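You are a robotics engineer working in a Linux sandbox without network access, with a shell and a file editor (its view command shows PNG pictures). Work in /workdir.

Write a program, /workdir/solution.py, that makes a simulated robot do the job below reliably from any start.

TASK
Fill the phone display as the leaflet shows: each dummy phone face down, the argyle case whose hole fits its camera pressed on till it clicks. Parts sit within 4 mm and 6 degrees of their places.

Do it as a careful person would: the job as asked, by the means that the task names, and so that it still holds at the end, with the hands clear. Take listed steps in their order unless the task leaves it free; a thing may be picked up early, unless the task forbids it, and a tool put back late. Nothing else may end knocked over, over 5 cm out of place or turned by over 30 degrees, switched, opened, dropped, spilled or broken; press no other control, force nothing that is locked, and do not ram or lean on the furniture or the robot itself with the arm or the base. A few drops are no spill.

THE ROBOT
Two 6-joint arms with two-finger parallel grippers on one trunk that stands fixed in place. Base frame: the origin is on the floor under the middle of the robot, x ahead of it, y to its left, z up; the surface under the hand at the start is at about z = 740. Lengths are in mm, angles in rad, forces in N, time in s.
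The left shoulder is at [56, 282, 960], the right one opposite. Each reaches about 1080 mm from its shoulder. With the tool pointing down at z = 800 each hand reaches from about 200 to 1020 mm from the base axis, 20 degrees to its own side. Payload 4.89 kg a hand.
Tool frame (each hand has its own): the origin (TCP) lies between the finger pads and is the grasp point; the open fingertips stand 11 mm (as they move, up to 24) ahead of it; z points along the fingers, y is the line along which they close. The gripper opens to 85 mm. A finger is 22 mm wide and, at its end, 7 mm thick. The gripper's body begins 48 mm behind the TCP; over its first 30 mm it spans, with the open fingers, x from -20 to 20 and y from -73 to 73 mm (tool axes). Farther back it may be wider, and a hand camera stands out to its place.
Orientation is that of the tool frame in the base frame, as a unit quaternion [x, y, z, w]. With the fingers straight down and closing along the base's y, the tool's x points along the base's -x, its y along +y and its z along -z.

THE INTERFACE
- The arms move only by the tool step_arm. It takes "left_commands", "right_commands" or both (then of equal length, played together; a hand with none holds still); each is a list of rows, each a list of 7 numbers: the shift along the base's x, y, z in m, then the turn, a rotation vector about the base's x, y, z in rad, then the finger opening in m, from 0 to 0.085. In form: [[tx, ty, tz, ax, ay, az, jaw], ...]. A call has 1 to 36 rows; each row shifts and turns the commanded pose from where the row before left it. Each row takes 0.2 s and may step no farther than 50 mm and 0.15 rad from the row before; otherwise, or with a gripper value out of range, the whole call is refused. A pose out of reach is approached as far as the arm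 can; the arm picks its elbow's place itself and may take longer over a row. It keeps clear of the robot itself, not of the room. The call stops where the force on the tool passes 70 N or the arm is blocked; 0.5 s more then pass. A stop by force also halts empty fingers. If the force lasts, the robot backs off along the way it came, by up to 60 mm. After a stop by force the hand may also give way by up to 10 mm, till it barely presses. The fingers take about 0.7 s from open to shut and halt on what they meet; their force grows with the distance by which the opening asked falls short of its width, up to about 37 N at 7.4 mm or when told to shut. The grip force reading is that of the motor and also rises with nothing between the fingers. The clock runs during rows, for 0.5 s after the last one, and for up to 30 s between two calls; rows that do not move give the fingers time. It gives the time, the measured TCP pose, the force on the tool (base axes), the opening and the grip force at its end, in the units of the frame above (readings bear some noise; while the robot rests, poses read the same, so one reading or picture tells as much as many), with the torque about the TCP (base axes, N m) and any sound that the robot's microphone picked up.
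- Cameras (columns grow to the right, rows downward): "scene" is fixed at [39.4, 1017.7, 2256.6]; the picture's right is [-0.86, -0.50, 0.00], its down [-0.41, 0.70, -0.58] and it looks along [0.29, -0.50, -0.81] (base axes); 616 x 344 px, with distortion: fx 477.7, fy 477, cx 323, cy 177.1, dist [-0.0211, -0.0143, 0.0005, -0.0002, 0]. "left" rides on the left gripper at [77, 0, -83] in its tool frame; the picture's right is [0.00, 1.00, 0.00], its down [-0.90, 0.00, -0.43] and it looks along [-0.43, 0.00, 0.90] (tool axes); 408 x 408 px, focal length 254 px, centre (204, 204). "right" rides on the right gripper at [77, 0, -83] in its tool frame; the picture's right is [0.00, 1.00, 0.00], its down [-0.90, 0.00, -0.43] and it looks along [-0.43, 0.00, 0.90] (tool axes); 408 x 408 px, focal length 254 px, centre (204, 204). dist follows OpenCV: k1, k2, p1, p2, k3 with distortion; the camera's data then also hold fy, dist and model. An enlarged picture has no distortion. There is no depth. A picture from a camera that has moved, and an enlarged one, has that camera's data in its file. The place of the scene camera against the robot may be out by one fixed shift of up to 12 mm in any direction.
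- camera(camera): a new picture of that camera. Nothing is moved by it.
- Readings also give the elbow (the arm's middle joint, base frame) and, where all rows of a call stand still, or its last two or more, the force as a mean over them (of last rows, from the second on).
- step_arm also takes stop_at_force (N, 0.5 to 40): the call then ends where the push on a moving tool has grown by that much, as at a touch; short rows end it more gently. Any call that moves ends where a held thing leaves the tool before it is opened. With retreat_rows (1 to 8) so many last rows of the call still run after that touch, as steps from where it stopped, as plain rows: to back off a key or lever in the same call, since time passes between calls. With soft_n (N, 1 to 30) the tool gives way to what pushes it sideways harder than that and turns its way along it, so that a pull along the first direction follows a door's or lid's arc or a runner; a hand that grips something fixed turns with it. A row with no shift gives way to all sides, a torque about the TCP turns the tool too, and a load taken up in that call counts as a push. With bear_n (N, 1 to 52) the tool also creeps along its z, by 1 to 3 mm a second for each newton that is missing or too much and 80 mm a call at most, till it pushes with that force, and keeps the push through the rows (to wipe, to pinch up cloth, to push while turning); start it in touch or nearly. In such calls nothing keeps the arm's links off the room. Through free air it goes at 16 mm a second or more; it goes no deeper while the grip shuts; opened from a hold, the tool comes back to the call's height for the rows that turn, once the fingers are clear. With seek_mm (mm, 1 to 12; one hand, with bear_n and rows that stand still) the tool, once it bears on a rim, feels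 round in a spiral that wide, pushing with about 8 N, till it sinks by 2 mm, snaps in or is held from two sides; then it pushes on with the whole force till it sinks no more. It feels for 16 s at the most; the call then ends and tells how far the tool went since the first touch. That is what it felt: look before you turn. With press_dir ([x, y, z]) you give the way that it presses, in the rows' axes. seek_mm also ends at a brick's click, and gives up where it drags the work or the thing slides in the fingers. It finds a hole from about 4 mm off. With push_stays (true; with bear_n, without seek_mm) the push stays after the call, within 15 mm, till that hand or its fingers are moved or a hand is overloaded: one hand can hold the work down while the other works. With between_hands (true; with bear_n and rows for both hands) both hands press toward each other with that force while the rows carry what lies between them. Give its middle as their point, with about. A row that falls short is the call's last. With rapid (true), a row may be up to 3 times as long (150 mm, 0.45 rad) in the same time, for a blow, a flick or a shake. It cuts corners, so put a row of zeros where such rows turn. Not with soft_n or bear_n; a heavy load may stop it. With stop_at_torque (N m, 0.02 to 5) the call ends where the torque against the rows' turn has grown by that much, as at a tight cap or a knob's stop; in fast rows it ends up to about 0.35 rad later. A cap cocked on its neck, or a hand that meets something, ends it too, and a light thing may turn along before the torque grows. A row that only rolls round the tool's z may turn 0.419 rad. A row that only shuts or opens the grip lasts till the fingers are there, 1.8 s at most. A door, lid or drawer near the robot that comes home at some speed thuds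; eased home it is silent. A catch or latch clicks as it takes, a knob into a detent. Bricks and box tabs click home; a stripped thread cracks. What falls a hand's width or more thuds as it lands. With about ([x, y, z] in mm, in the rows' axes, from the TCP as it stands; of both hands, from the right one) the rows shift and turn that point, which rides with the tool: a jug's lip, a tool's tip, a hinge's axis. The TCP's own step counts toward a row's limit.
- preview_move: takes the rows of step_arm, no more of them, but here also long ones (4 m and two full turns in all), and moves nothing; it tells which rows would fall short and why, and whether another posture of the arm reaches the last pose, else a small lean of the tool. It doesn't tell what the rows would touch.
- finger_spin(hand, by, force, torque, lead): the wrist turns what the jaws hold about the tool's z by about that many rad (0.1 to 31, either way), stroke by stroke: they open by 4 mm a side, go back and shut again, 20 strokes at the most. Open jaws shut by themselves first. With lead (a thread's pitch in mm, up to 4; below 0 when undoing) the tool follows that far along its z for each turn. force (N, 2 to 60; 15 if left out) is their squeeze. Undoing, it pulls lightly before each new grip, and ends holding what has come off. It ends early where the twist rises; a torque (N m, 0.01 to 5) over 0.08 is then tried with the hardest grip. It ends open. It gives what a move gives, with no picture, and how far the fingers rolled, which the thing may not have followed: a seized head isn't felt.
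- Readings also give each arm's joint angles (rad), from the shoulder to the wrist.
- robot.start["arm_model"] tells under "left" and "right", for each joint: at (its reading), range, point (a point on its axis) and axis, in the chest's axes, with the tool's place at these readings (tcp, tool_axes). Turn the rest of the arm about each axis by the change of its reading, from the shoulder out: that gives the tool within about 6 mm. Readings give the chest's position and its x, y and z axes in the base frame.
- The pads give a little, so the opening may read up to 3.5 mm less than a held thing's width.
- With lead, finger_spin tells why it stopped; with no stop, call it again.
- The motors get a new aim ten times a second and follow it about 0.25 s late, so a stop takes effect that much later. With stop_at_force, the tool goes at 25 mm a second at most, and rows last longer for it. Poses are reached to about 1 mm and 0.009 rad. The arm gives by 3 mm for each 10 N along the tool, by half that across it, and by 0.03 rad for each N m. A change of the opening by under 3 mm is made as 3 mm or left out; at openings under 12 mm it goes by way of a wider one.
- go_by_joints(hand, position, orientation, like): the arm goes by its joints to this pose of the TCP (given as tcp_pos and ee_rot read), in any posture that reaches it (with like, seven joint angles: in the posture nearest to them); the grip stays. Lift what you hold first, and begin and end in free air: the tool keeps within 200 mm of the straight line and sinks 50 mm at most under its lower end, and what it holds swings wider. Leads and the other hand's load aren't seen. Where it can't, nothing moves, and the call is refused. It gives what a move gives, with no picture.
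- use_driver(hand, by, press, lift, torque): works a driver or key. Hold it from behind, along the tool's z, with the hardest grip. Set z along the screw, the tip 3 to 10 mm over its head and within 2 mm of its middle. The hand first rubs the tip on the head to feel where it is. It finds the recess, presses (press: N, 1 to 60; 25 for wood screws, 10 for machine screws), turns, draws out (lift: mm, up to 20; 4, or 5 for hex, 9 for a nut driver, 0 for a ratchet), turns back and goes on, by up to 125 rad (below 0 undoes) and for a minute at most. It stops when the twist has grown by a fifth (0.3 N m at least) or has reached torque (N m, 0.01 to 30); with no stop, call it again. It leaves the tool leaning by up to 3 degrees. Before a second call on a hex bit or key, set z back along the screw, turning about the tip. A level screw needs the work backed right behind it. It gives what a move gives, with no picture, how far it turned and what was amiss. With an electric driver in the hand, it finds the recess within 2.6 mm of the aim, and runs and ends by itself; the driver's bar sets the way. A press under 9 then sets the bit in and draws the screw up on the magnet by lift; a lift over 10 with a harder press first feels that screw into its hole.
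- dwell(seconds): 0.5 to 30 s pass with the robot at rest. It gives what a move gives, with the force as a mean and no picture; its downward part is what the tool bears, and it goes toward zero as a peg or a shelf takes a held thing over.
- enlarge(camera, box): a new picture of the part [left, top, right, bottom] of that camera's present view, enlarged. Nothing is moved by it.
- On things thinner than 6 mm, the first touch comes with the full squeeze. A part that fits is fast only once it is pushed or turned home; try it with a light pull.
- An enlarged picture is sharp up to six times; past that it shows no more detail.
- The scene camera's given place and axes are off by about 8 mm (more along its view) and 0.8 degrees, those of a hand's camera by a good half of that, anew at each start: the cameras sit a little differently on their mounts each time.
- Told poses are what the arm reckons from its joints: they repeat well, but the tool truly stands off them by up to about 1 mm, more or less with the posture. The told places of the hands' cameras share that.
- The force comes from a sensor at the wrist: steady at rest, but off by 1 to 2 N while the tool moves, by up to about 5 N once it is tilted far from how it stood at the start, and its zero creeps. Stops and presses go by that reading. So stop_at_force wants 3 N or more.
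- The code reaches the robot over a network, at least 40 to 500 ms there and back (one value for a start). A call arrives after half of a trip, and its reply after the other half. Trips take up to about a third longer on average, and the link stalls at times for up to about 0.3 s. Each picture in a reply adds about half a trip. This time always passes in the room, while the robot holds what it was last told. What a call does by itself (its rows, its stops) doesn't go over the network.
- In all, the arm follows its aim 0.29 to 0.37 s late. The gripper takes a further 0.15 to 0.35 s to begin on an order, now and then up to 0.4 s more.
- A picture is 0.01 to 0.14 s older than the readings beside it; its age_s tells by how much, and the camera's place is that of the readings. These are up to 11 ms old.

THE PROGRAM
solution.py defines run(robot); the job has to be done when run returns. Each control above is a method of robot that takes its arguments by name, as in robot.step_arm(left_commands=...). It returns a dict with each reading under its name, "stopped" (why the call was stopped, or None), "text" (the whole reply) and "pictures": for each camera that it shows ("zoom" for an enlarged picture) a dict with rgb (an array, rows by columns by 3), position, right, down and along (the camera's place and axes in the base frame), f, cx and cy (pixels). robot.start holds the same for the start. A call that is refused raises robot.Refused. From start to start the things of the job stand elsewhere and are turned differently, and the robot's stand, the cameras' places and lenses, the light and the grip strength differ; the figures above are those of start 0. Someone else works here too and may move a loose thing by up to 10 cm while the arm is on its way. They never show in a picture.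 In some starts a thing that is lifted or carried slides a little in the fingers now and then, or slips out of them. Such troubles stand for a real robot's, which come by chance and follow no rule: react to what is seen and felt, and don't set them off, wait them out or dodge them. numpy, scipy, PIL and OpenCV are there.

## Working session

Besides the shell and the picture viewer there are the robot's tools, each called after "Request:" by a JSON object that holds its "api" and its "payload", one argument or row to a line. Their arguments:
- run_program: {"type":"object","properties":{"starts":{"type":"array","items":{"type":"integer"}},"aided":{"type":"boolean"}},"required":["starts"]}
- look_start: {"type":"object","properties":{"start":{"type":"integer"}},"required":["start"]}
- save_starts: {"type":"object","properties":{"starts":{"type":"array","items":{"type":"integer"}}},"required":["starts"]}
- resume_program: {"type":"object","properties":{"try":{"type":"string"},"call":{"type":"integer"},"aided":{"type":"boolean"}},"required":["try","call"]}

Start 0 reads:
time: 0.0
left_tcp_pos: [672.6, 267.3, 990.1]
left_ee_rot: [0.0, 1.0, 0.0, 0.0]
left_ft_force: [0.0, 0.0, 0.0]
left_wrist_torque: [0.0, 0.0, 0.0]
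left_gripper_width: 85.2
left_grasp_force: 0.0
left_joint angles: [0.031, 0.351, 0.0, 1.548, 1.901, 1.571, 0.03]
left_elbow: [206.0, 408.9, 1358.9]
right_tcp_pos: [601.2, -184.0, 1093.1]
right_ee_rot: [0.0, 1.0, 0.0, 0.0]
right_ft_force: [0.0, 0.0, 0.0]
right_wrist_torque: [0.0, 0.0, 0.0]
right_gripper_width: 85.2
right_grasp_force: 0.1
right_joint angles: [0.182, 0.201, 0.0, 1.475, 1.677, 1.571, 0.182]
right_elbow: [142.1, -398.0, 1375.9]
chest position: [0.0, -0.1, 960.0]
chest axes: [[1.0, 0.0, 0.0], [0.0, 1.0, 0.0], [0.0, 0.0, 1.0]]
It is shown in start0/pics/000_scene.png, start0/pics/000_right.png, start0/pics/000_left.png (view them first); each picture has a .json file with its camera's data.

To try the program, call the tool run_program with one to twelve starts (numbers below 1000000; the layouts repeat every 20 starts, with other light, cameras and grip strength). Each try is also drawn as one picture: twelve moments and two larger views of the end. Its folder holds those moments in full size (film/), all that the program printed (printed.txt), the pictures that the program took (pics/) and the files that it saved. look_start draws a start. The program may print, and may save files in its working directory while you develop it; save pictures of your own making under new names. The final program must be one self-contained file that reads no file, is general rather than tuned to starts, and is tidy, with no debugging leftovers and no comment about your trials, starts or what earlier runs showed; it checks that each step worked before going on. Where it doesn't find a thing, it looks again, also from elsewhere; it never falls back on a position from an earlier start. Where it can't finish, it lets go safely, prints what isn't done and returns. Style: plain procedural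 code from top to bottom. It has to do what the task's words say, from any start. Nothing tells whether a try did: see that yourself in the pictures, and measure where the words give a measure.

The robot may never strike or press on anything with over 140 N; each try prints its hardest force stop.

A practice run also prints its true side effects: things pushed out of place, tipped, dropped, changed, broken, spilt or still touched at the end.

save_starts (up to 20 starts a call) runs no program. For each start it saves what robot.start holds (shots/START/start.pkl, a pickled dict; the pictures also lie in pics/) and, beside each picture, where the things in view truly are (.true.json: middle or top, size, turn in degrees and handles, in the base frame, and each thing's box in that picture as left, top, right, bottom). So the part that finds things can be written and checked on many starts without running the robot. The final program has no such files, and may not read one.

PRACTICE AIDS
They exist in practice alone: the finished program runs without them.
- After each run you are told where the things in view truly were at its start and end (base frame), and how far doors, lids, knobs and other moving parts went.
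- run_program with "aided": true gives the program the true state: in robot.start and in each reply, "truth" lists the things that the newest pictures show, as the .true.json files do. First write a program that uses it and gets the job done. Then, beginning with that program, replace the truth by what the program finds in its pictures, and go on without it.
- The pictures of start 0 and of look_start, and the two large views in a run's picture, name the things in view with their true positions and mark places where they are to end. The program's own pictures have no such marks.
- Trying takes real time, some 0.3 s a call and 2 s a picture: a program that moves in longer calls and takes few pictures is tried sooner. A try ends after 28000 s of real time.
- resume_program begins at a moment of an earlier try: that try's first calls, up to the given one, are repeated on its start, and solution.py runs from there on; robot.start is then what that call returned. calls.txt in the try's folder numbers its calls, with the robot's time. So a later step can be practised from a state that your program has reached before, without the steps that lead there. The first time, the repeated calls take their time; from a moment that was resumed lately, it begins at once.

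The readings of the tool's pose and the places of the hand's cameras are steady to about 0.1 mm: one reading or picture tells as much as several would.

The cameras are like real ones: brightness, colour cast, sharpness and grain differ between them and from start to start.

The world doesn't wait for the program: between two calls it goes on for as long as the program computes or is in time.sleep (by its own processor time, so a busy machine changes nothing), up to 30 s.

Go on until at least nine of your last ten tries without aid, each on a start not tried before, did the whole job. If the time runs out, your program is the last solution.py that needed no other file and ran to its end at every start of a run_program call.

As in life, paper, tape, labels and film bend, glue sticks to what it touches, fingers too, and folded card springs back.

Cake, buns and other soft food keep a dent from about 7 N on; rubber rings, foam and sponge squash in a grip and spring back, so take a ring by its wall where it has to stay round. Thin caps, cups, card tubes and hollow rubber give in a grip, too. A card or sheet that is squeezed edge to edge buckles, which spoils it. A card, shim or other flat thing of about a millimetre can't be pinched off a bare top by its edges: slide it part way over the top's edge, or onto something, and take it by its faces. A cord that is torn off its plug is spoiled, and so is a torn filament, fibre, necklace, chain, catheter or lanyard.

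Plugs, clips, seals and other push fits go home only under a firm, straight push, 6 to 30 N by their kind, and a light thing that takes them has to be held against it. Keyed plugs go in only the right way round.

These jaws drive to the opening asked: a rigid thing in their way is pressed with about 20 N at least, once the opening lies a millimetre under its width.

```bash
cd /workdir; ls -laR . | head -50; cat start0/pics/*.json; nproc; free -g
```

```text
.:
total 16
drwxr-xr-x  4 agent agent 4096 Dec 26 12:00 .
drwxr-xr-x 22 root  root  4096 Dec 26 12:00 ..
drwxr-xr-x  2 agent agent 4096 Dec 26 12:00 pics
drwxr-xr-x  3 agent agent 4096 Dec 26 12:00 start0

./pics:
total 8
drwxr-xr-x 2 agent agent 4096 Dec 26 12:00 .
drwxr-xr-x 4 agent agent 4096 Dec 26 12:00 ..

./start0:
total 12
drwxr-xr-x 3 agent agent 4096 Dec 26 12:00 .
drwxr-xr-x 4 agent agent 4096 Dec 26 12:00 ..
drwxr-xr-x 2 agent agent 4096 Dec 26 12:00 pics

./start0/pics:
total 720
drwxr-xr-x 2 agent agent   4096 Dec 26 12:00 .
drwxr-xr-x 3 agent agent   4096 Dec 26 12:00 ..
-rw-r--r-- 1 agent agent    193 Jan  1  1970 000_left.json
-rw-r--r-- 1 agent agent 203746 Jan  1  1970 000_left.png
-rw-r--r-- 1 agent agent    193 Jan  1  1970 000_right.json
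-rw-r--r-- 1 agent agent 212327 Jan  1  1970 000_right.png
-rw-r--r-- 1 agent agent    277 Jan  1  1970 000_scene.json
-rw-r--r-- 1 agent agent 295119 Jan  1  1970 000_scene.png
{"position": [596.3, 267.7, 1073.6], "right": [-0.0003, 1.0, 0.0011], "down": [0.9027, -0.0002, 0.4304], "along": [0.4304, 0.0011, -0.9027], "f": 254.0, "cx": 204.0, "cy": 204.0, "age_s": 0.03}{"position": [524.8, -184.0, 1177.0], "right": [-0.0004, 1.0, 0.001], "down": [0.9025, -0.0001, 0.4309], "along": [0.4309, 0.001, -0.9025], "f": 254.0, "cx": 204.0, "cy": 204.0, "age_s": 0.053}{"position": [39.4, 1017.7, 2256.6], "right": [-0.8632, -0.5049, 0.0], "down": [-0.4111, 0.7028, -0.5806], "along": [0.2931, -0.5012, -0.8142], "f": 477.7, "cx": 323.0, "cy": 177.1, "fy": 477.0, "dist": [-0.0211, -0.0143, 0.0005, -0.0002, 0], "model": "radial", "age_s": 0.019}2
               total        used        free      shared  buff/cache   available
Mem:               3           0           3           0           0           3
Swap:              0           0           0
```

View /workdir/start0/pics/000_scene.png

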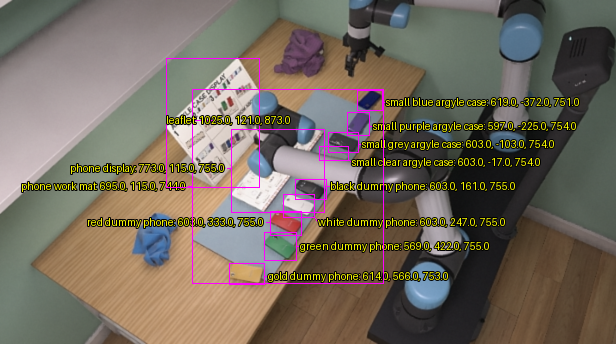

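View /workdir/start0/pics/000_left.png

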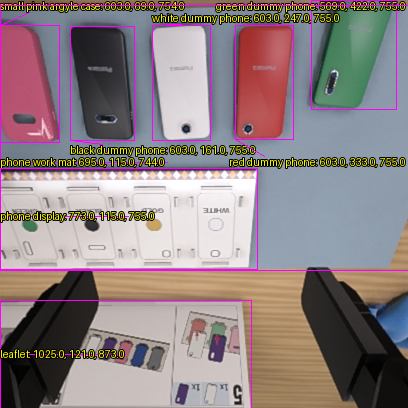

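View /workdir/start0/pics/000_right.png

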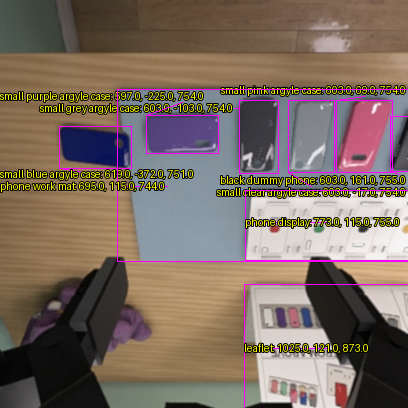

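Request:
{"api": "save_starts", "payload": {
  "starts": [0,1,2,3,4,5,6,7,8,9,10,11,12,13,14,15,16,17,18,19]
}}

```text
shots/0: start.pkl, pics/000_scene.true.json, pics/000_right.true.json, pics/000_left.true.json
shots/1: start.pkl, pics/000_scene.true.json, pics/000_right.true.json, pics/000_left.true.json
shots/2: start.pkl, pics/000_scene.true.json, pics/000_right.true.json, pics/000_left.true.json
shots/3: start.pkl, pics/000_scene.true.json, pics/000_right.true.json, pics/000_left.true.json
shots/4: start.pkl, pics/000_scene.true.json, pics/000_right.true.json, pics/000_left.true.json
shots/5: start.pkl, pics/000_scene.true.json, pics/000_right.true.json, pics/000_left.true.json
shots/6: start.pkl, pics/000_scene.true.json, pics/000_right.true.json, pics/000_left.true.json
shots/7: start.pkl, pics/000_scene.true.json, pics/000_right.true.json, pics/000_left.true.json
shots/8: start.pkl, pics/000_scene.true.json, pics/000_right.true.json, pics/000_left.true.json
shots/9: start.pkl, pics/000_scene.true.json, pics/000_right.true.json, pics/000_left.true.json
shots/10: start.pkl, pics/000_scene.true.json, pics/000_right.true.json, pics/000_left.true.json
shots/11: start.pkl, pics/000_scene.true.json, pics/000_right.true.json, pics/000_left.true.json
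shots/12: start.pkl, pics/000_scene.true.json, pics/000_right.true.json, pics/000_left.true.json
shots/13: start.pkl, pics/000_scene.true.json, pics/000_right.true.json, pics/000_left.true.json
shots/14: start.pkl, pics/000_scene.true.json, pics/000_right.true.json, pics/000_left.true.json
shots/15: start.pkl, pics/000_scene.true.json, pics/000_right.true.json, pics/000_left.true.json
shots/16: start.pkl, pics/000_scene.true.json, pics/000_right.true.json, pics/000_left.true.json
shots/17: start.pkl, pics/000_scene.true.json, pics/000_right.true.json, pics/000_left.true.json
shots/18: start.pkl, pics/000_scene.true.json, pics/000_right.true.json, pics/000_left.true.json
shots/19: start.pkl, pics/000_scene.true.json, pics/000_right.true.json, pics/000_left.true.json
```

Request:
{"api": "look_start", "payload": {
  "start": 1
}}

```text
time: 0.0
left_tcp_pos: [529.9, 320.8, 1032.9]
left_ee_rot: [0.0, 1.0, 0.001, 0.001]
left_ft_force: [0.0, 0.0, 0.0]
left_wrist_torque: [0.0, 0.0, 0.0]
left_gripper_width: 85.0
left_grasp_force: 0.0
left_joint angles: [-0.073, -0.037, 0.0, 1.892, 1.855, 1.573, -0.073]
left_elbow: [44.9, 412.0, 1384.8]
right_tcp_pos: [553.0, -91.5, 1078.9]
right_ee_rot: [0.0, 1.0, 0.0, 0.0]
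right_ft_force: [0.0, 0.0, 0.0]
right_wrist_torque: [0.0, 0.0, 0.0]
right_gripper_width: 85.0
right_grasp_force: 0.1
right_joint angles: [0.36, 0.211, 0.0, 1.499, 1.71, 1.571, 0.36]
right_elbow: [140.9, -381.9, 1375.8]
chest position: [-0.1, -0.3, 960.1]
chest axes: [[1.0, 0.0, 0.0], [0.0, 1.0, 0.0], [0.0, 0.0, 1.0]]
pictures: runs/002_start1/pics/000_scene.png, runs/002_start1/pics/000_right.png, runs/002_start1/pics/000_left.png
```

```bash
cd /workdir; ls shots/0 shots/0/pics; cat shots/0/pics/000_scene.true.json; echo; python3 -c "
import pickle
d=pickle.load(open('shots/0/start.pkl','rb'))
for k,v in d.items():
    if k=='pictures':
        for c,p in v.items(): print(c,{a:(b if a!='rgb' else b.shape) for a,b in p.items()})
    else: print(k,repr(v))
"; python3 -V; pip list 2>/dev/null
```

```text
shots/0:
pics
start.pkl

shots/0/pics:
000_left.json
000_left.png
000_left.true.json
000_right.json
000_right.png
000_right.true.json
000_scene.json
000_scene.png
000_scene.true.json
{"time_s": 0.0, "things": [{"name": "white dummy phone", "centre": [603.0, 247.0, 755.0], "size": [54.0, 110.0, 14.0], "yaw": -87.0, "tilt": 0, "foot_top_z": [748.0, 762.0], "box": [283, 194, 314, 217]}, {"name": "gold dummy phone", "centre": [614.0, 566.0, 753.0], "size": [54.0, 110.0, 14.0], "yaw": -71.0, "tilt": 9, "foot_top_z": [740.0, 767.0], "box": [229, 263, 264, 284]}, {"name": "black dummy phone", "centre": [603.0, 161.0, 755.0], "size": [54.0, 110.0, 14.0], "yaw": -92.0, "tilt": 0, "foot_top_z": [748.0, 762.0], "box": [295, 179, 326, 199]}, {"name": "green dummy phone", "centre": [569.0, 422.0, 755.0], "size": [54.0, 110.0, 14.0], "yaw": -96.0, "tilt": 0, "foot_top_z": [748.0, 762.0], "box": [264, 232, 296, 260]}, {"name": "red dummy phone", "centre": [603.0, 333.0, 755.0], "size":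 [54.0, 110.0, 14.0], "yaw": -89.0, "tilt": 0, "foot_top_z": [748.0, 762.0], "box": [270, 211, 301, 235]}, {"name": "small grey argyle case", "centre": [603.0, -103.0, 754.0], "size": [58.0, 114.0, 13.0], "yaw": -87.0, "tilt": 0, "foot_top_z": [748.0, 761.0], "box": [328, 132, 358, 152]}, {"name": "small blue argyle case", "centre": [619.0, -372.0, 751.0], "size": [58.0, 114.0, 13.0], "yaw": -6.0, "tilt": 4, "foot_top_z": [740.0, 762.0], "box": [357, 90, 382, 110]}, {"name": "small pink argyle case", "centre": [603.0, 69.0, 754.0], "size": [58.0, 114.0, 13.0], "yaw": -92.0, "tilt": 0, "foot_top_z": [748.0, 761.0]}, {"name": "small purple argyle case", "centre": [597.0, -225.0, 754.0], "size": [58.0, 114.0, 13.0], "yaw": 1.0, "tilt": 0, "foot_top_z": [748.0, 761.0], "box": [347, 112, 369, 135]}, {"name": "small clear argyle case", "centre": [603.0, -17.0, 754.0], "size": [58.0, 114.0, 13.0], "yaw": -88.0, "tilt": 0, "foot_top_z": [748.0, 761.0], "box": [319, 146, 348, 160]}, {"name": "phone work mat", "centre": [695.0, 115.0, 744.0], "size": [880.0, 330.0, 8.0], "yaw": -90.0, "tilt": 0, "foot_top_z": [740.0, 748.0], "box": [192, 89, 383, 283]}, {"name": "phone display", "centre": [773.0, 115.0, 755.0], "size": [440.0, 152.0, 14.0], "yaw": -90.0, "tilt": 0, "foot_top_z": [748.0, 761.0], "box": [231, 129, 324, 212]}, {"name": "leaflet", "centre": [1025.0, 121.0, 873.0], "size": [420.0, 193.0, 265.0], "yaw": -90.0, "tilt": 0, "foot_top_z": [740.0, 1005.0], "box": [166, 58, 259, 187]}]}
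stopped None
text 'time: 0.0\nleft_tcp_pos: [672.6, 267.3, 990.1]\nleft_ee_rot: [0.0, 1.0, 0.0, 0.0]\nleft_ft_force: [0.0, 0.0, 0.0]\nleft_wrist_torque: [0.0, 0.0, 0.0]\nleft_gripper_width: 85.2\nleft_grasp_force: 0.0\nleft_joint angles: [0.031, 0.351, 0.0, 1.548, 1.901, 1.571, 0.03]\nleft_elbow: [206.0, 408.9, 1358.9]\nright_tcp_pos: [601.2, -184.0, 1093.1]\nright_ee_rot: [0.0, 1.0, 0.0, 0.0]\nright_ft_force: [0.0, 0.0, 0.0]\nright_wrist_torque: [0.0, 0.0, 0.0]\nright_gripper_width: 85.2\nright_grasp_force: 0.1\nright_joint angles: [0.182, 0.201, 0.0, 1.475, 1.677, 1.571, 0.182]\nright_elbow: [142.1, -398.0, 1375.9]\nchest position: [0.0, -0.1, 960.0]\nchest axes: [[1.0, 0.0, 0.0], [0.0, 1.0, 0.0], [0.0, 0.0, 1.0]]'
time 0.0
left_tcp_pos [672.6, 267.3, 990.1]
left_ee_rot [0.0, 1.0, 0.0, 0.0]
left_ft_force [0.0, 0.0, 0.0]
left_wrist_torque [0.0, 0.0, 0.0]
left_gripper_width 85.2
left_grasp_force 0.0
left_joint angles [0.031, 0.351, 0.0, 1.548, 1.901, 1.571, 0.03]
left_elbow [206.0, 408.9, 1358.9]
right_tcp_pos [601.2, -184.0, 1093.1]
right_ee_rot [0.0, 1.0, 0.0, 0.0]
right_ft_force [0.0, 0.0, 0.0]
right_wrist_torque [0.0, 0.0, 0.0]
right_gripper_width 85.2
right_grasp_force 0.1
right_joint angles [0.182, 0.201, 0.0, 1.475, 1.677, 1.571, 0.182]
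right_elbow [142.1, -398.0, 1375.9]
chest position [0.0, -0.1, 960.0]
chest axes [[1.0, 0.0, 0.0], [0.0, 1.0, 0.0], [0.0, 0.0, 1.0]]
scene {'position': array([  39.4, 1017.7, 2256.6]), 'right': array([-0.8632, -0.5049,  0.    ]), 'down': array([-0.4111,  0.7028, -0.5806]), 'along': array([ 0.2931, -0.5012, -0.8142]), 'f': 477.7, 'cx': 323.0, 'cy': 177.1, 'fy': 477.0, 'dist': array([-0.0211, -0.0143,  0.0005, -0.0002,  0.    ]), 'model': 'radial', 'age_s': 0.019, 'rgb': (344, 616, 3)}
right {'position': array([ 524.8, -184. , 1177. ]), 'right': array([-4.e-04,  1.e+00,  1.e-03]), 'down': array([ 9.025e-01, -1.000e-04,  4.309e-01]), 'along': array([ 0.4309,  0.001 , -0.9025]), 'f': 254.0, 'cx': 204.0, 'cy': 204.0, 'age_s': 0.053, 'rgb': (408, 408, 3)}
left {'position': array([ 596.3,  267.7, 1073.6]), 'right': array([-3.0e-04,  1.0e+00,  1.1e-03]), 'down': array([ 9.027e-01, -2.000e-04,  4.304e-01]), 'along': array([ 0.4304,  0.0011, -0.9027]), 'f': 254.0, 'cx': 204.0, 'cy': 204.0, 'age_s': 0.03, 'rgb': (408, 408, 3)}
arm_model {'left': {'at': [0.03072, 0.35151, 0.0, 1.54863, 1.89979, 1.5708, 0.03037], 'range': [[-2.96706, 2.96706], [-1.65806, 1.95477], [0.0, 0.0], [0.03491, 2.86234], [-1.15192, 4.76475], [-2.96706, 2.96706], [-3.05433, 3.05433]], 'point': [[60.0, 420.0, 0.0], [55.8, 282.1, 0.0], [55.8, 282.1, 0.0], [206.1, 408.5, 399.0], [576.8, 397.1, 272.2], [572.9, 270.2, 272.2], [672.8, 267.1, 172.1]], 'axis': [[0.0, 0.0, -1.0], [0.0307, 0.9995, 0.0], [0.0, 0.0, 0.0], [0.0307, 0.9995, 0.0], [-0.0307, -0.9995, 0.0], [0.9995, -0.0307, -0.0004], [0.0004, -0.0001, 1.0]], 'slides': [False, False, False, False, False, False, False], 'tcp': [672.8, 267.1, 30.1], 'tool_axes': [[-1.0, 0.0003, 0.0004], [0.0003, 1.0, 0.0001], [-0.0004, 0.0001, -1.0]]}, 'right': {'at': [0.18204,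 0.20159, 0.0, 1.47533, 1.67691, 1.5708, 0.18221], 'range': [[-2.96706, 2.96706], [-1.65806, 1.95477], [0.0, 0.0], [0.03491, 2.86234], [-1.15192, 4.76475], [-2.96706, 2.96706], [-3.05433, 3.05433]], 'point': [[60.0, -420.0, 0.0], [35.0, -284.3, 0.0], [35.0, -284.3, 0.0], [142.4, -397.7, 416.4], [525.8, -327.1, 374.9], [502.8, -202.2, 374.9], [601.1, -184.1, 274.9]], 'axis': [[0.0, 0.0, 1.0], [-0.1811, 0.9835, 0.0], [0.0, 0.0, 0.0], [-0.1811, 0.9835, 0.0], [0.1811, -0.9835, 0.0], [-0.9835, -0.1811, -0.0001], [0.0001, 0.0, -1.0]], 'slides': [False, False, False, False, False, False, False], 'tcp': [601.1, -184.1, 132.8], 'tool_axes': [[-1.0, 0.0001, -0.0001], [0.0001, 1.0, 0.0], [0.0001, 0.0, -1.0]]}}
Python 3.13.15
```

View /workdir/runs/002_start1/pics/000_scene.png

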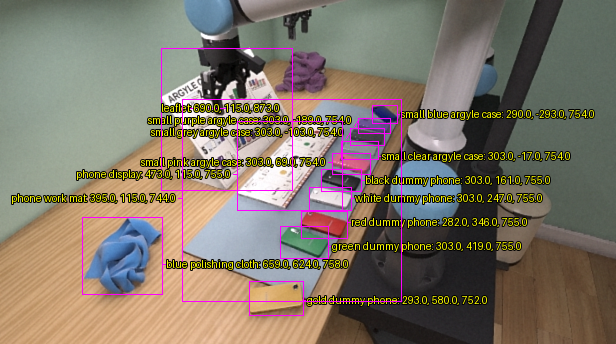

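```bash
cd /workdir; cat > /tmp/a.py <<'E'
import json,pickle,glob
for s in range(20):
    d=pickle.load(open(f'shots/{s}/start.pkl','rb'))
    T={}
    for c in ['scene','left','right']:
        for t in json.load(open(f'shots/{s}/pics/000_{c}.true.json'))['things']: T[t['name']]=t
    print('==',s,d['left_tcp_pos'],d['right_tcp_pos'],d['pictures']['scene']['position'],d['pictures']['scene']['f'],d['pictures']['scene']['rgb'].shape, d['pictures']['left']['f'],d['chest position'])
    for n,t in sorted(T.items(),key=lambda x:x[1]['centre'][1]):
        print('   ',n,t['centre'],t['size'],t['yaw'],t['tilt'],{k:v for k,v in t.items() if k not in('name','centre','size','yaw','tilt','box','foot_top_z')} or '')
E
python3 /tmp/a.py | head -170
python3 -c "
from PIL import Image
for k in range(2):
  W=Image.new('RGB',(616*3,344*4))
  for i in range(10):
    W.paste(Image.open(f'shots/{k*10+i}/pics/000_scene.png'),(616*(i%3),344*(i//3)))
  W.save(f'/tmp/m{k}.png')
"
```

```text
== 0 [672.6, 267.3, 990.1] [601.2, -184.0, 1093.1] [  39.4 1017.7 2256.6] 477.7 (344, 616, 3) 254.0 [0.0, -0.1, 960.0]
    small blue argyle case [619.0, -372.0, 751.0] [58.0, 114.0, 13.0] -6.0 4 
    small purple argyle case [597.0, -225.0, 754.0] [58.0, 114.0, 13.0] 1.0 0 
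    small grey argyle case [603.0, -103.0, 754.0] [58.0, 114.0, 13.0] -87.0 0 
    small clear argyle case [603.0, -17.0, 754.0] [58.0, 114.0, 13.0] -88.0 0 
    small pink argyle case [603.0, 69.0, 754.0] [58.0, 114.0, 13.0] -92.0 0 
    phone work mat [695.0, 115.0, 744.0] [880.0, 330.0, 8.0] -90.0 0 
    phone display [773.0, 115.0, 755.0] [440.0, 152.0, 14.0] -90.0 0 
    leaflet [1025.0, 121.0, 873.0] [420.0, 193.0, 265.0] -90.0 0 
    black dummy phone [603.0, 161.0, 755.0] [54.0, 110.0, 14.0] -92.0 0 
    white dummy phone [603.0, 247.0, 755.0] [54.0, 110.0, 14.0] -87.0 0 
    red dummy phone [603.0, 333.0, 755.0] [54.0, 110.0, 14.0] -89.0 0 
    green dummy phone [569.0, 422.0, 755.0] [54.0, 110.0, 14.0] -96.0 0 
    gold dummy phone [614.0, 566.0, 753.0] [54.0, 110.0, 14.0] -71.0 9 
== 1 [529.9, 320.8, 1032.9] [553.0, -91.5, 1078.9] [  59.1  928.5 1397.8] 346.2 (344, 616, 3) 254.0 [-0.1, -0.3, 960.1]
    small blue argyle case [290.0, -293.0, 754.0] [58.0, 114.0, 13.0] -134.0 0 
    small purple argyle case [303.0, -189.0, 754.0] [58.0, 114.0, 13.0] -91.0 0 
    small grey argyle case [303.0, -103.0, 754.0] [58.0, 114.0, 13.0] -87.0 0 
    small clear argyle case [303.0, -17.0, 754.0] [58.0, 114.0, 13.0] -88.0 0 
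    small pink argyle case [303.0, 69.0, 754.0] [58.0, 114.0, 13.0] -92.0 0 
    leaflet [690.0, 115.0, 873.0] [420.0, 193.0, 265.0] -90.0 0 
    phone display [473.0, 115.0, 755.0] [440.0, 152.0, 14.0] -90.0 0 
    phone work mat [395.0, 115.0, 744.0] [880.0, 330.0, 8.0] -90.0 0 
    black dummy phone [303.0, 161.0, 755.0] [54.0, 110.0, 14.0] -92.0 0 
    white dummy phone [303.0, 247.0, 755.0] [54.0, 110.0, 14.0] -87.0 0 
    red dummy phone [282.0, 346.0, 755.0] [54.0, 110.0, 14.0] -89.0 0 
    green dummy phone [303.0, 419.0, 755.0] [54.0, 110.0, 14.0] -93.0 0 
    gold dummy phone [293.0, 580.0, 752.0] [54.0, 110.0, 14.0] 121.0 6 Traceback (most recent call last):
  File "/tmp/a.py", line 9, in <module>
    print('   ',n,t['centre'],t['size'],t['yaw'],t['tilt'],{k:v for k,v in t.items() if k not in('name','centre','size','yaw','tilt','box','foot_top_z')} or '')
                              ~^^^^^^^^
KeyError: 'size'
```

View /tmp/m0.png

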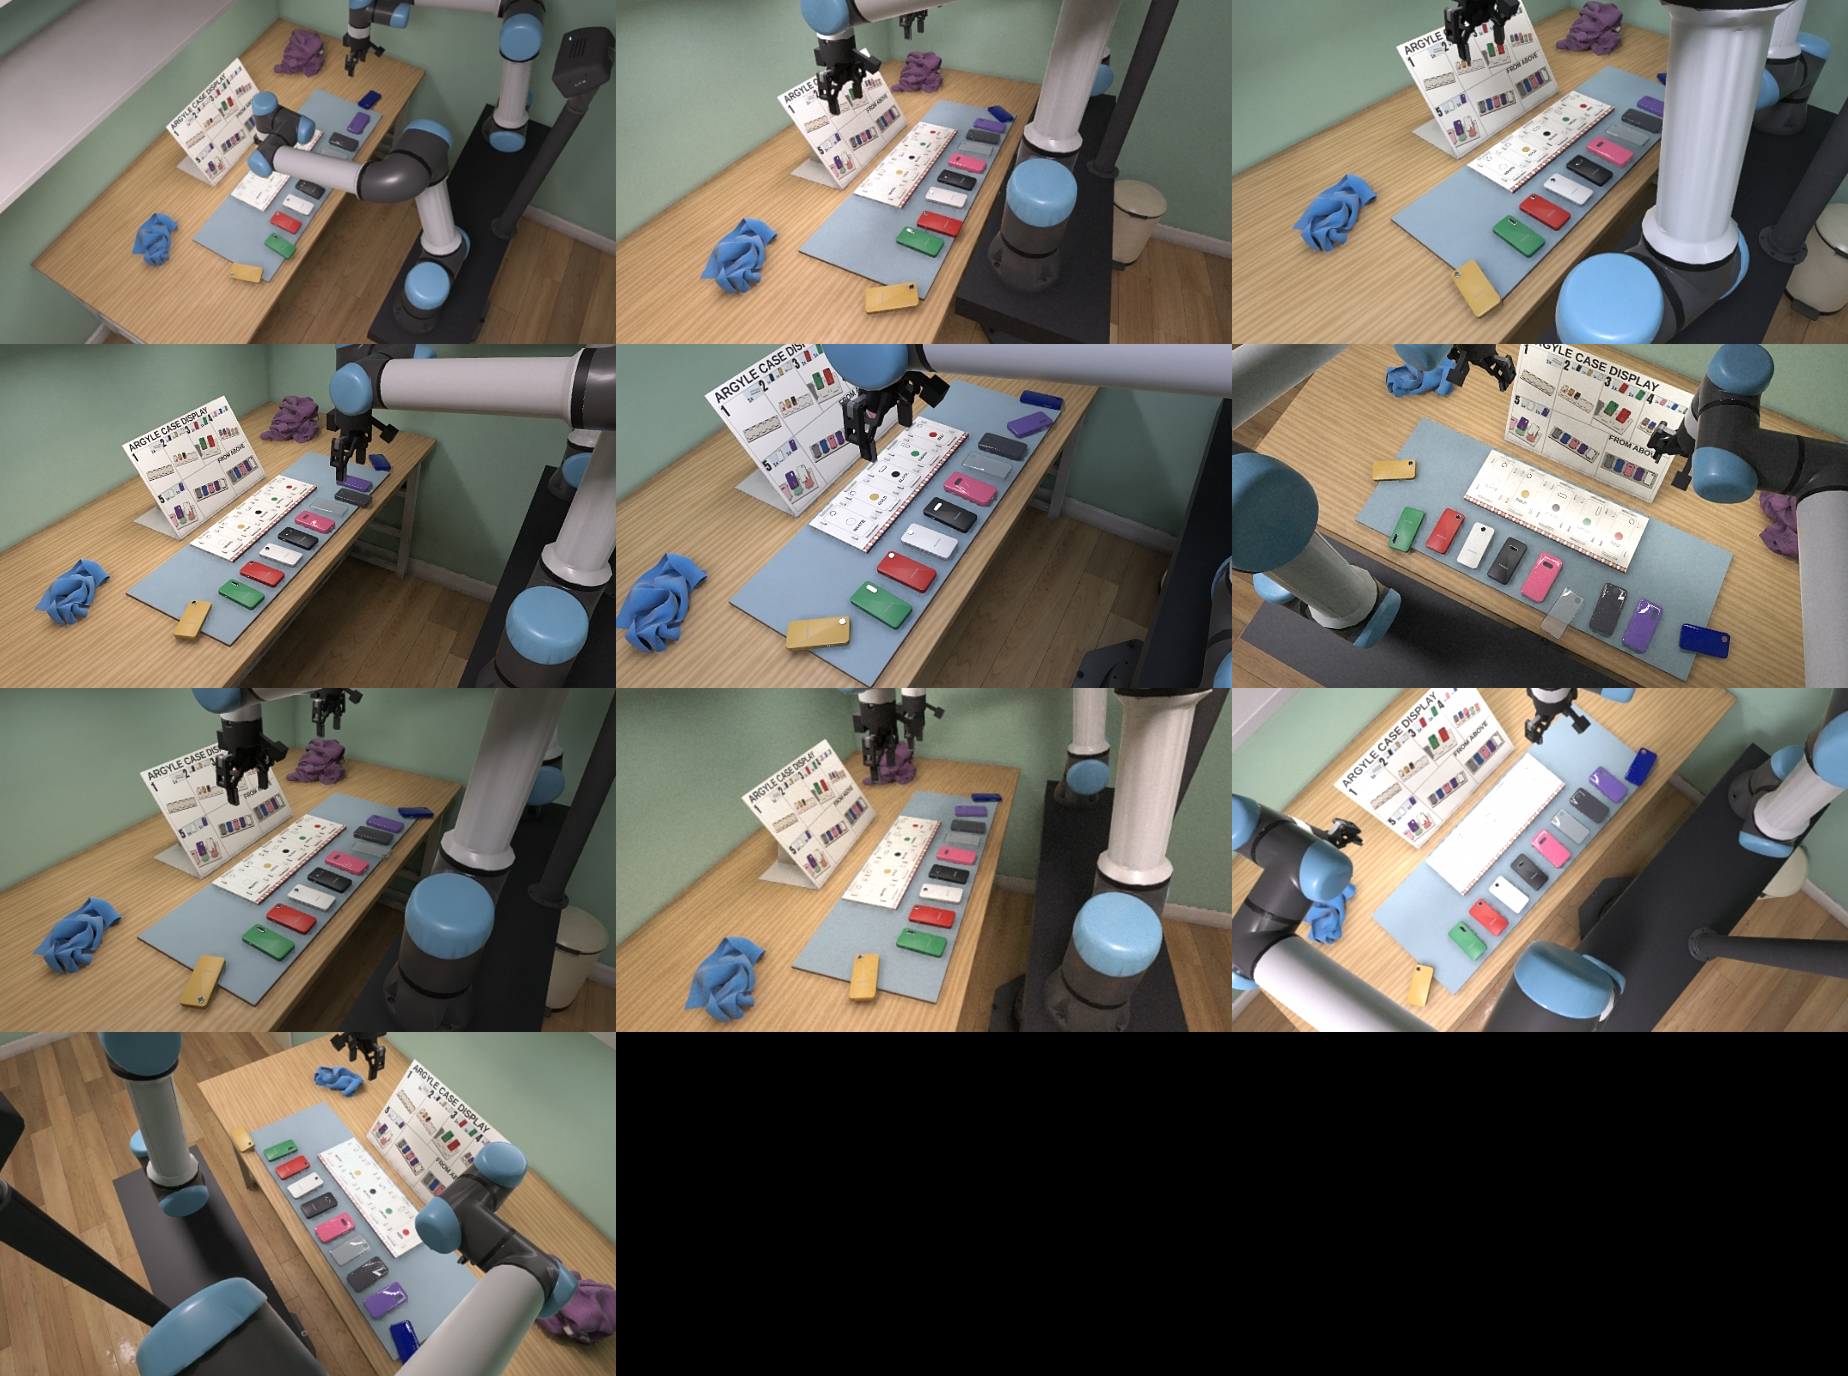

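```bash
cd /workdir; cat > /tmp/a.py <<'E'
import json,pickle,glob
for s in range(20):
    d=pickle.load(open(f'shots/{s}/start.pkl','rb'))
    T={}
    for c in ['scene','left','right']:
        for t in json.load(open(f'shots/{s}/pics/000_{c}.true.json'))['things']: T[t['name']]=t
    print('==',s,d['left_tcp_pos'],d['right_tcp_pos'],d['pictures']['scene']['position'],d['pictures']['scene']['f'],d['pictures']['scene']['rgb'].shape, d['pictures']['left']['f'],d['chest position'])
    o=[]
    for n,t in sorted(T.items(),key=lambda x:x[1]['centre'][1]):
        n=n.replace('small ','').replace(' argyle case','C').replace(' dummy phone','P').replace('phone ','')
        o.append(f"{n}:{','.join(str(int(x)) for x in t['centre'])}/{int(t.get('yaw',0))}"+(f"/t{t['tilt']}" if t.get('tilt') else ''))
    print('  ',' '.join(o))
E
python3 /tmp/a.py
```

```text
== 0 [672.6, 267.3, 990.1] [601.2, -184.0, 1093.1] [  39.4 1017.7 2256.6] 477.7 (344, 616, 3) 254.0 [0.0, -0.1, 960.0]
   blueC:619,-372,751/-6/t4 purpleC:597,-225,754/1 greyC:603,-103,754/-87 clearC:603,-17,754/-88 pinkC:603,69,754/-92 work mat:695,115,744/-90 display:773,115,755/-90 leaflet:1025,121,873/-90 blackP:603,161,755/-92 whiteP:603,247,755/-87 redP:603,333,755/-89 greenP:569,422,755/-96 goldP:614,566,753/-71/t9
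== 1 [529.9, 320.8, 1032.9] [553.0, -91.5, 1078.9] [  59.1  928.5 1397.8] 346.2 (344, 616, 3) 254.0 [-0.1, -0.3, 960.1]
   blueC:290,-293,754/-134 purpleC:303,-189,754/-91 greyC:303,-103,754/-87 clearC:303,-17,754/-88 pinkC:303,69,754/-92 leaflet:690,115,873/-90 display:473,115,755/-90 work mat:395,115,744/-90 blackP:303,161,755/-92 whiteP:303,247,755/-87 redP:282,346,755/-89 greenP:303,419,755/-93 goldP:293,580,752/121/t6 blue polishing cloth:659,624,758/0
== 2 [544.0, 134.0, 1062.9] [610.1, -437.8, 1074.8] [ -48.9  648.5 1444.5] 411.6 (344, 616, 3) 254.0 [0.1, -0.1, 959.9]
   purple t-shirt:768,-618,784/0 blueC:386,-501,752/53/t6 purpleC:353,-339,754/-91 greyC:353,-253,754/-87 clearC:353,-167,754/-88 pinkC:353,-81,754/-92 leaflet:740,-35,873/-90 display:523,-35,755/-90 work mat:445,-35,744/-90 blackP:353,11,755/-92 whiteP:353,97,755/-87 redP:353,183,755/-89 greenP:353,269,755/-93 goldP:333,411,754/-106/t11
== 3 [509.8, 232.9, 1068.1] [602.2, -259.3, 1059.6] [ 103.4 1062.6 1569.7] 477.7 (344, 616, 3) 254.0 [-0.2, 0.0, 960.1]
   blueC:693,-370,751/39/t4 purpleC:703,-189,754/-91 greyC:664,-107,754/-89 clearC:703,-17,754/-88 pinkC:703,69,754/-92 work mat:795,115,744/-90 blackP:703,161,755/-92 whiteP:703,247,755/-87 redP:703,333,755/-89 greenP:703,419,755/-93 goldP:748,540,755/-159
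== 4 [613.6, 328.3, 1074.6] [546.1, -126.0, 992.8] [ 271.   779.8 1487.1] 470.8 (344, 616, 3) 254.0 [-0.0, 0.1, 960.0]
   blueC:596,-342,752/99/t9 purpleC:579,-219,754/149 greyC:603,-103,754/-87 clearC:603,-17,754/-88 pinkC:603,69,754/-92 work mat:695,115,744/-90 display:773,115,755/-90 blackP:603,161,755/-92 whiteP:603,247,755/-87 redP:603,333,755/-89 greenP:603,419,755/-93 goldP:665,522,755/126
== 5 [589.5, 289.3, 1007.3] [537.7, -158.5, 1076.7] [ 109.9 -118.4 1838.4] 463.3 (344, 616, 3) 254.0 [0.2, -0.1, 959.8]
   blueC:331,-380,754/-167/t7 purpleC:303,-239,754/-91 greyC:303,-153,754/-87 clearC:248,-61,754/-98 pinkC:303,19,754/-92 leaflet:690,65,873/-90 display:473,65,755/-90 work mat:395,65,744/-90 blackP:303,111,755/-92 whiteP:303,197,755/-87 redP:303,283,755/-89 greenP:265,371,755/98 goldP:388,484,755/-151 blue polishing cloth:659,574,758/0
== 6 [516.2, 306.1, 1030.0] [583.4, -129.2, 1038.7] [  -2.1  872.9 1387.8] 398.1 (344, 616, 3) 254.0 [0.1, 0.1, 960.0]
   blueC:348,-320,753/-44/t7 purpleC:403,-189,754/-91 greyC:403,-103,754/-87 clearC:371,-21,754/95 pinkC:403,69,754/-92 display:573,115,755/-90 work mat:495,115,744/-90 leaflet:790,115,873/-90 blackP:403,161,755/-92 whiteP:403,247,755/-87 redP:403,333,755/-89 greenP:403,419,755/-93 goldP:446,566,754/22/t7
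== 7 [548.2, 115.2, 1072.3] [611.3, -292.9, 992.0] [ 225.7  834.3 1398.5] 367.9 (344, 616, 3) 254.0 [0.0, -0.1, 959.9]
   purple t-shirt:819,-567,784/0 blueC:378,-432,753/111/t8 purpleC:415,-309,754/-77 greyC:403,-203,754/-87 clearC:403,-117,754/-88 pinkC:403,-31,754/-92 leaflet:832,2,873/-88 display:573,15,755/-90 work mat:495,15,744/-90 blackP:403,61,755/-92 whiteP:403,147,755/-87 redP:403,233,755/-89 greenP:403,319,755/-93 goldP:491,438,755/-162
== 8 [662.8, 412.8, 1085.0] [549.9, -107.8, 1032.7] [ 237.1  223.2 1872. ] 390.7 (344, 616, 3) 254.0 [-0.0, 0.0, 959.9]
   blueC:365,-297,754/-167 purpleC:403,-189,754/-91 greyC:403,-103,754/-87 clearC:403,-17,754/-88 pinkC:403,69,754/-92 display:573,115,755/-90 work mat:495,115,744/-90 leaflet:790,115,873/-90 blackP:403,161,755/-92 whiteP:403,247,755/-87 redP:403,333,755/-89 greenP:403,419,755/-93 goldP:418,594,752/-151/t5 blue polishing cloth:759,624,758/0
== 9 [627.5, 301.7, 1080.5] [524.6, -197.0, 992.7] [ 114.1 -355.7 1704.7] 360.8 (344, 616, 3) 254.0 [-0.1, 0.0, 960.2]
   purple t-shirt:818,-468,784/0 blueC:382,-310,754/165 purpleC:403,-189,754/-91 greyC:403,-103,754/-87 clearC:403,-17,754/-88 pinkC:403,69,754/-92 leaflet:790,115,873/-90 display:573,115,755/-90 work mat:495,115,744/-90 blackP:403,161,755/-92 whiteP:403,247,755/-87 redP:403,333,755/-89 greenP:403,419,755/-93 goldP:313,539,752/179/t11
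== 10 [550.5, 105.8, 992.6] [583.4, -401.8, 1081.7] [1.4000e+00 7.0330e+02 1.4008e+03] 373.9 (344, 616, 3) 254.0 [-0.1, -0.0, 960.0]
   purple t-shirt:768,-618,784/0 blueC:377,-473,754/121 purpleC:353,-339,754/-91 greyC:353,-253,754/-87 clearC:353,-167,754/-88 pinkC:353,-81,754/-92 display:523,-35,755/-90 work mat:445,-35,744/-90 leaflet:789,-23,873/-93 blackP:353,11,755/-92 whiteP:353,97,755/-87 redP:353,183,755/-89 greenP:353,269,755/-93 goldP:319,400,755/169
== 11 [648.9, 429.1, 1078.0] [555.8, -74.2, 1034.8] [ 154.2  875.8 1592.3] 411.5 (344, 616, 3) 254.0 [0.1, 0.1, 960.0]
   blueC:352,-269,752/-105/t8 purpleC:403,-139,754/-91 greyC:403,-53,754/-87 clearC:403,33,754/-88 pinkC:403,119,754/-92 display:573,165,755/-90 work mat:495,165,744/-90 leaflet:790,165,873/-90 blackP:403,211,755/-92 whiteP:403,297,755/-87 redP:403,383,755/-89 greenP:403,469,755/-93 goldP:386,644,752/8/t5 blue polishing cloth:759,674,758/0
== 12 [553.2, 91.0, 1027.5] [585.2, -410.1, 1056.4] [ 131.1  730.4 1488. ] 377.5 (344, 616, 3) 254.0 [-0.1, 0.1, 959.8]
   purple t-shirt:768,-568,784/0 blueC:357,-447,751/84/t8 purpleC:337,-336,754/-88 greyC:352,-232,754/-176 clearC:353,-117,754/-88 pinkC:321,-19,754/80 leaflet:740,15,873/-90 display:523,15,755/-90 work mat:445,15,744/-90 blackP:353,61,755/-92 whiteP:353,147,755/-87 redP:353,233,755/-89 greenP:353,319,755/-93 goldP:362,427,755/173
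== 13 [455.8, 474.7, 1018.1] [558.0, -53.0, 1065.6] [  27.    49.2 1862.3] 477.7 (344, 616, 3) 254.0 [0.1, -0.1, 960.1]
   blueC:242,-284,752/-87/t7 purpleC:303,-139,754/-91 greyC:303,-53,754/-87 clearC:303,33,754/-88 pinkC:303,119,754/-92 leaflet:690,165,873/-90 display:473,165,755/-90 work mat:395,165,744/-90 blackP:303,211,755/-92 whiteP:303,297,755/-87 redP:328,373,755/-88 greenP:303,469,755/-93 goldP:332,610,754/-3/t8 blue polishing cloth:659,674,758/0
== 14 [666.6, 232.3, 1041.0] [573.2, -354.4, 1062.6] [  57.2  815.3 1380.7] 358.2 (344, 616, 3) 254.0 [0.0, 0.1, 960.1]
   purple t-shirt:819,-567,784/0 blueC:431,-405,754/28 purpleC:403,-289,754/-91 greyC:403,-203,754/-87 clearC:403,-117,754/-88 pinkC:403,-31,754/-92 leaflet:790,15,873/-90 display:573,15,755/-90 work mat:495,15,744/-90 blackP:403,61,755/-92 whiteP:403,147,755/-87 redP:403,233,755/-89 greenP:403,319,755/-93 goldP:402,491,752/-15/t5 blue polishing cloth:758,524,758/0
== 15 [535.8, 333.4, 1086.9] [540.3, -149.0, 1089.6] [ 119.3  901.6 1455.5] 349.1 (344, 616, 3) 254.0 [-0.0, 0.0, 959.9]
   blueC:432,-256,754/-34 purpleC:453,-139,754/-91 greyC:453,-53,754/-87 clearC:453,33,754/-88 pinkC:453,119,754/-92 work mat:545,165,744/-90 display:623,165,755/-90 blackP:453,211,755/-92 whiteP:453,297,755/-87 redP:468,388,755/-97 greenP:453,469,755/-93 goldP:513,622,753/136/t6
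== 16 [507.2, 238.8, 1076.5] [547.7, -116.4, 1072.9] [ 164.   760.2 1474.8] 385.7 (344, 616, 3) 254.0 [-0.1, 0.1, 960.1]
   blueC:580,-318,754/12 purpleC:603,-189,754/-91 greyC:603,-103,754/-87 clearC:603,-17,754/-88 pinkC:603,69,754/-92 work mat:695,115,744/-90 display:773,115,755/-90 blackP:603,161,755/-92 whiteP:603,247,755/-87 redP:569,337,755/-76 greenP:603,419,755/-93 goldP:571,560,754/-10/t7
== 17 [567.5, 335.6, 989.9] [527.4, -190.6, 1020.7] [ 404.9  955.3 1869.1] 423.8 (344, 616, 3) 254.0 [-0.1, -0.1, 960.0]
   blueC:655,-353,752/-13/t5 purpleC:714,-200,754/-75 greyC:703,-103,754/-87 clearC:703,-17,754/-88 pinkC:703,69,754/-92 work mat:795,115,744/-90 display:873,115,755/-90 blackP:703,161,755/-92 whiteP:703,247,755/-87 redP:703,333,755/-89 greenP:703,419,755/-93 goldP:686,534,755/162
== 18 [676.2, 367.5, 997.4] [534.4, -168.7, 1068.0] [  61.9 -355.2 1716.5] 434.1 (344, 616, 3) 254.0 [-0.1, -0.2, 960.1]
   purpleC:303,-189,754/-91 greyC:303,-103,754/-87 clearC:303,-17,754/-88 pinkC:303,69,754/-92 leaflet:690,115,873/-90 display:473,115,755/-90 blackP:303,161,755/-92 whiteP:303,247,755/-87 redP:303,333,755/-89 greenP:303,419,755/-93 goldP:339,561,754/105/t11 blue polishing cloth:659,624,758/0
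== 19 [636.6, 399.6, 989.5] [595.9, -207.3, 1080.2] [ 241.9  216.8 1837.3] 448.8 (344, 616, 3) 254.0 [-0.0, 0.0, 960.1]
   blueC:569,-316,754/-6 purpleC:692,-254,754/-66 greyC:603,-103,754/-87 clearC:603,-17,754/-88 pinkC:603,69,754/-92 work mat:695,115,744/-90 display:773,115,755/-90 blackP:603,161,755/-92 whiteP:603,247,755/-87 redP:603,333,755/-89 greenP:603,419,755/-93 goldP:594,619,747/-54
```

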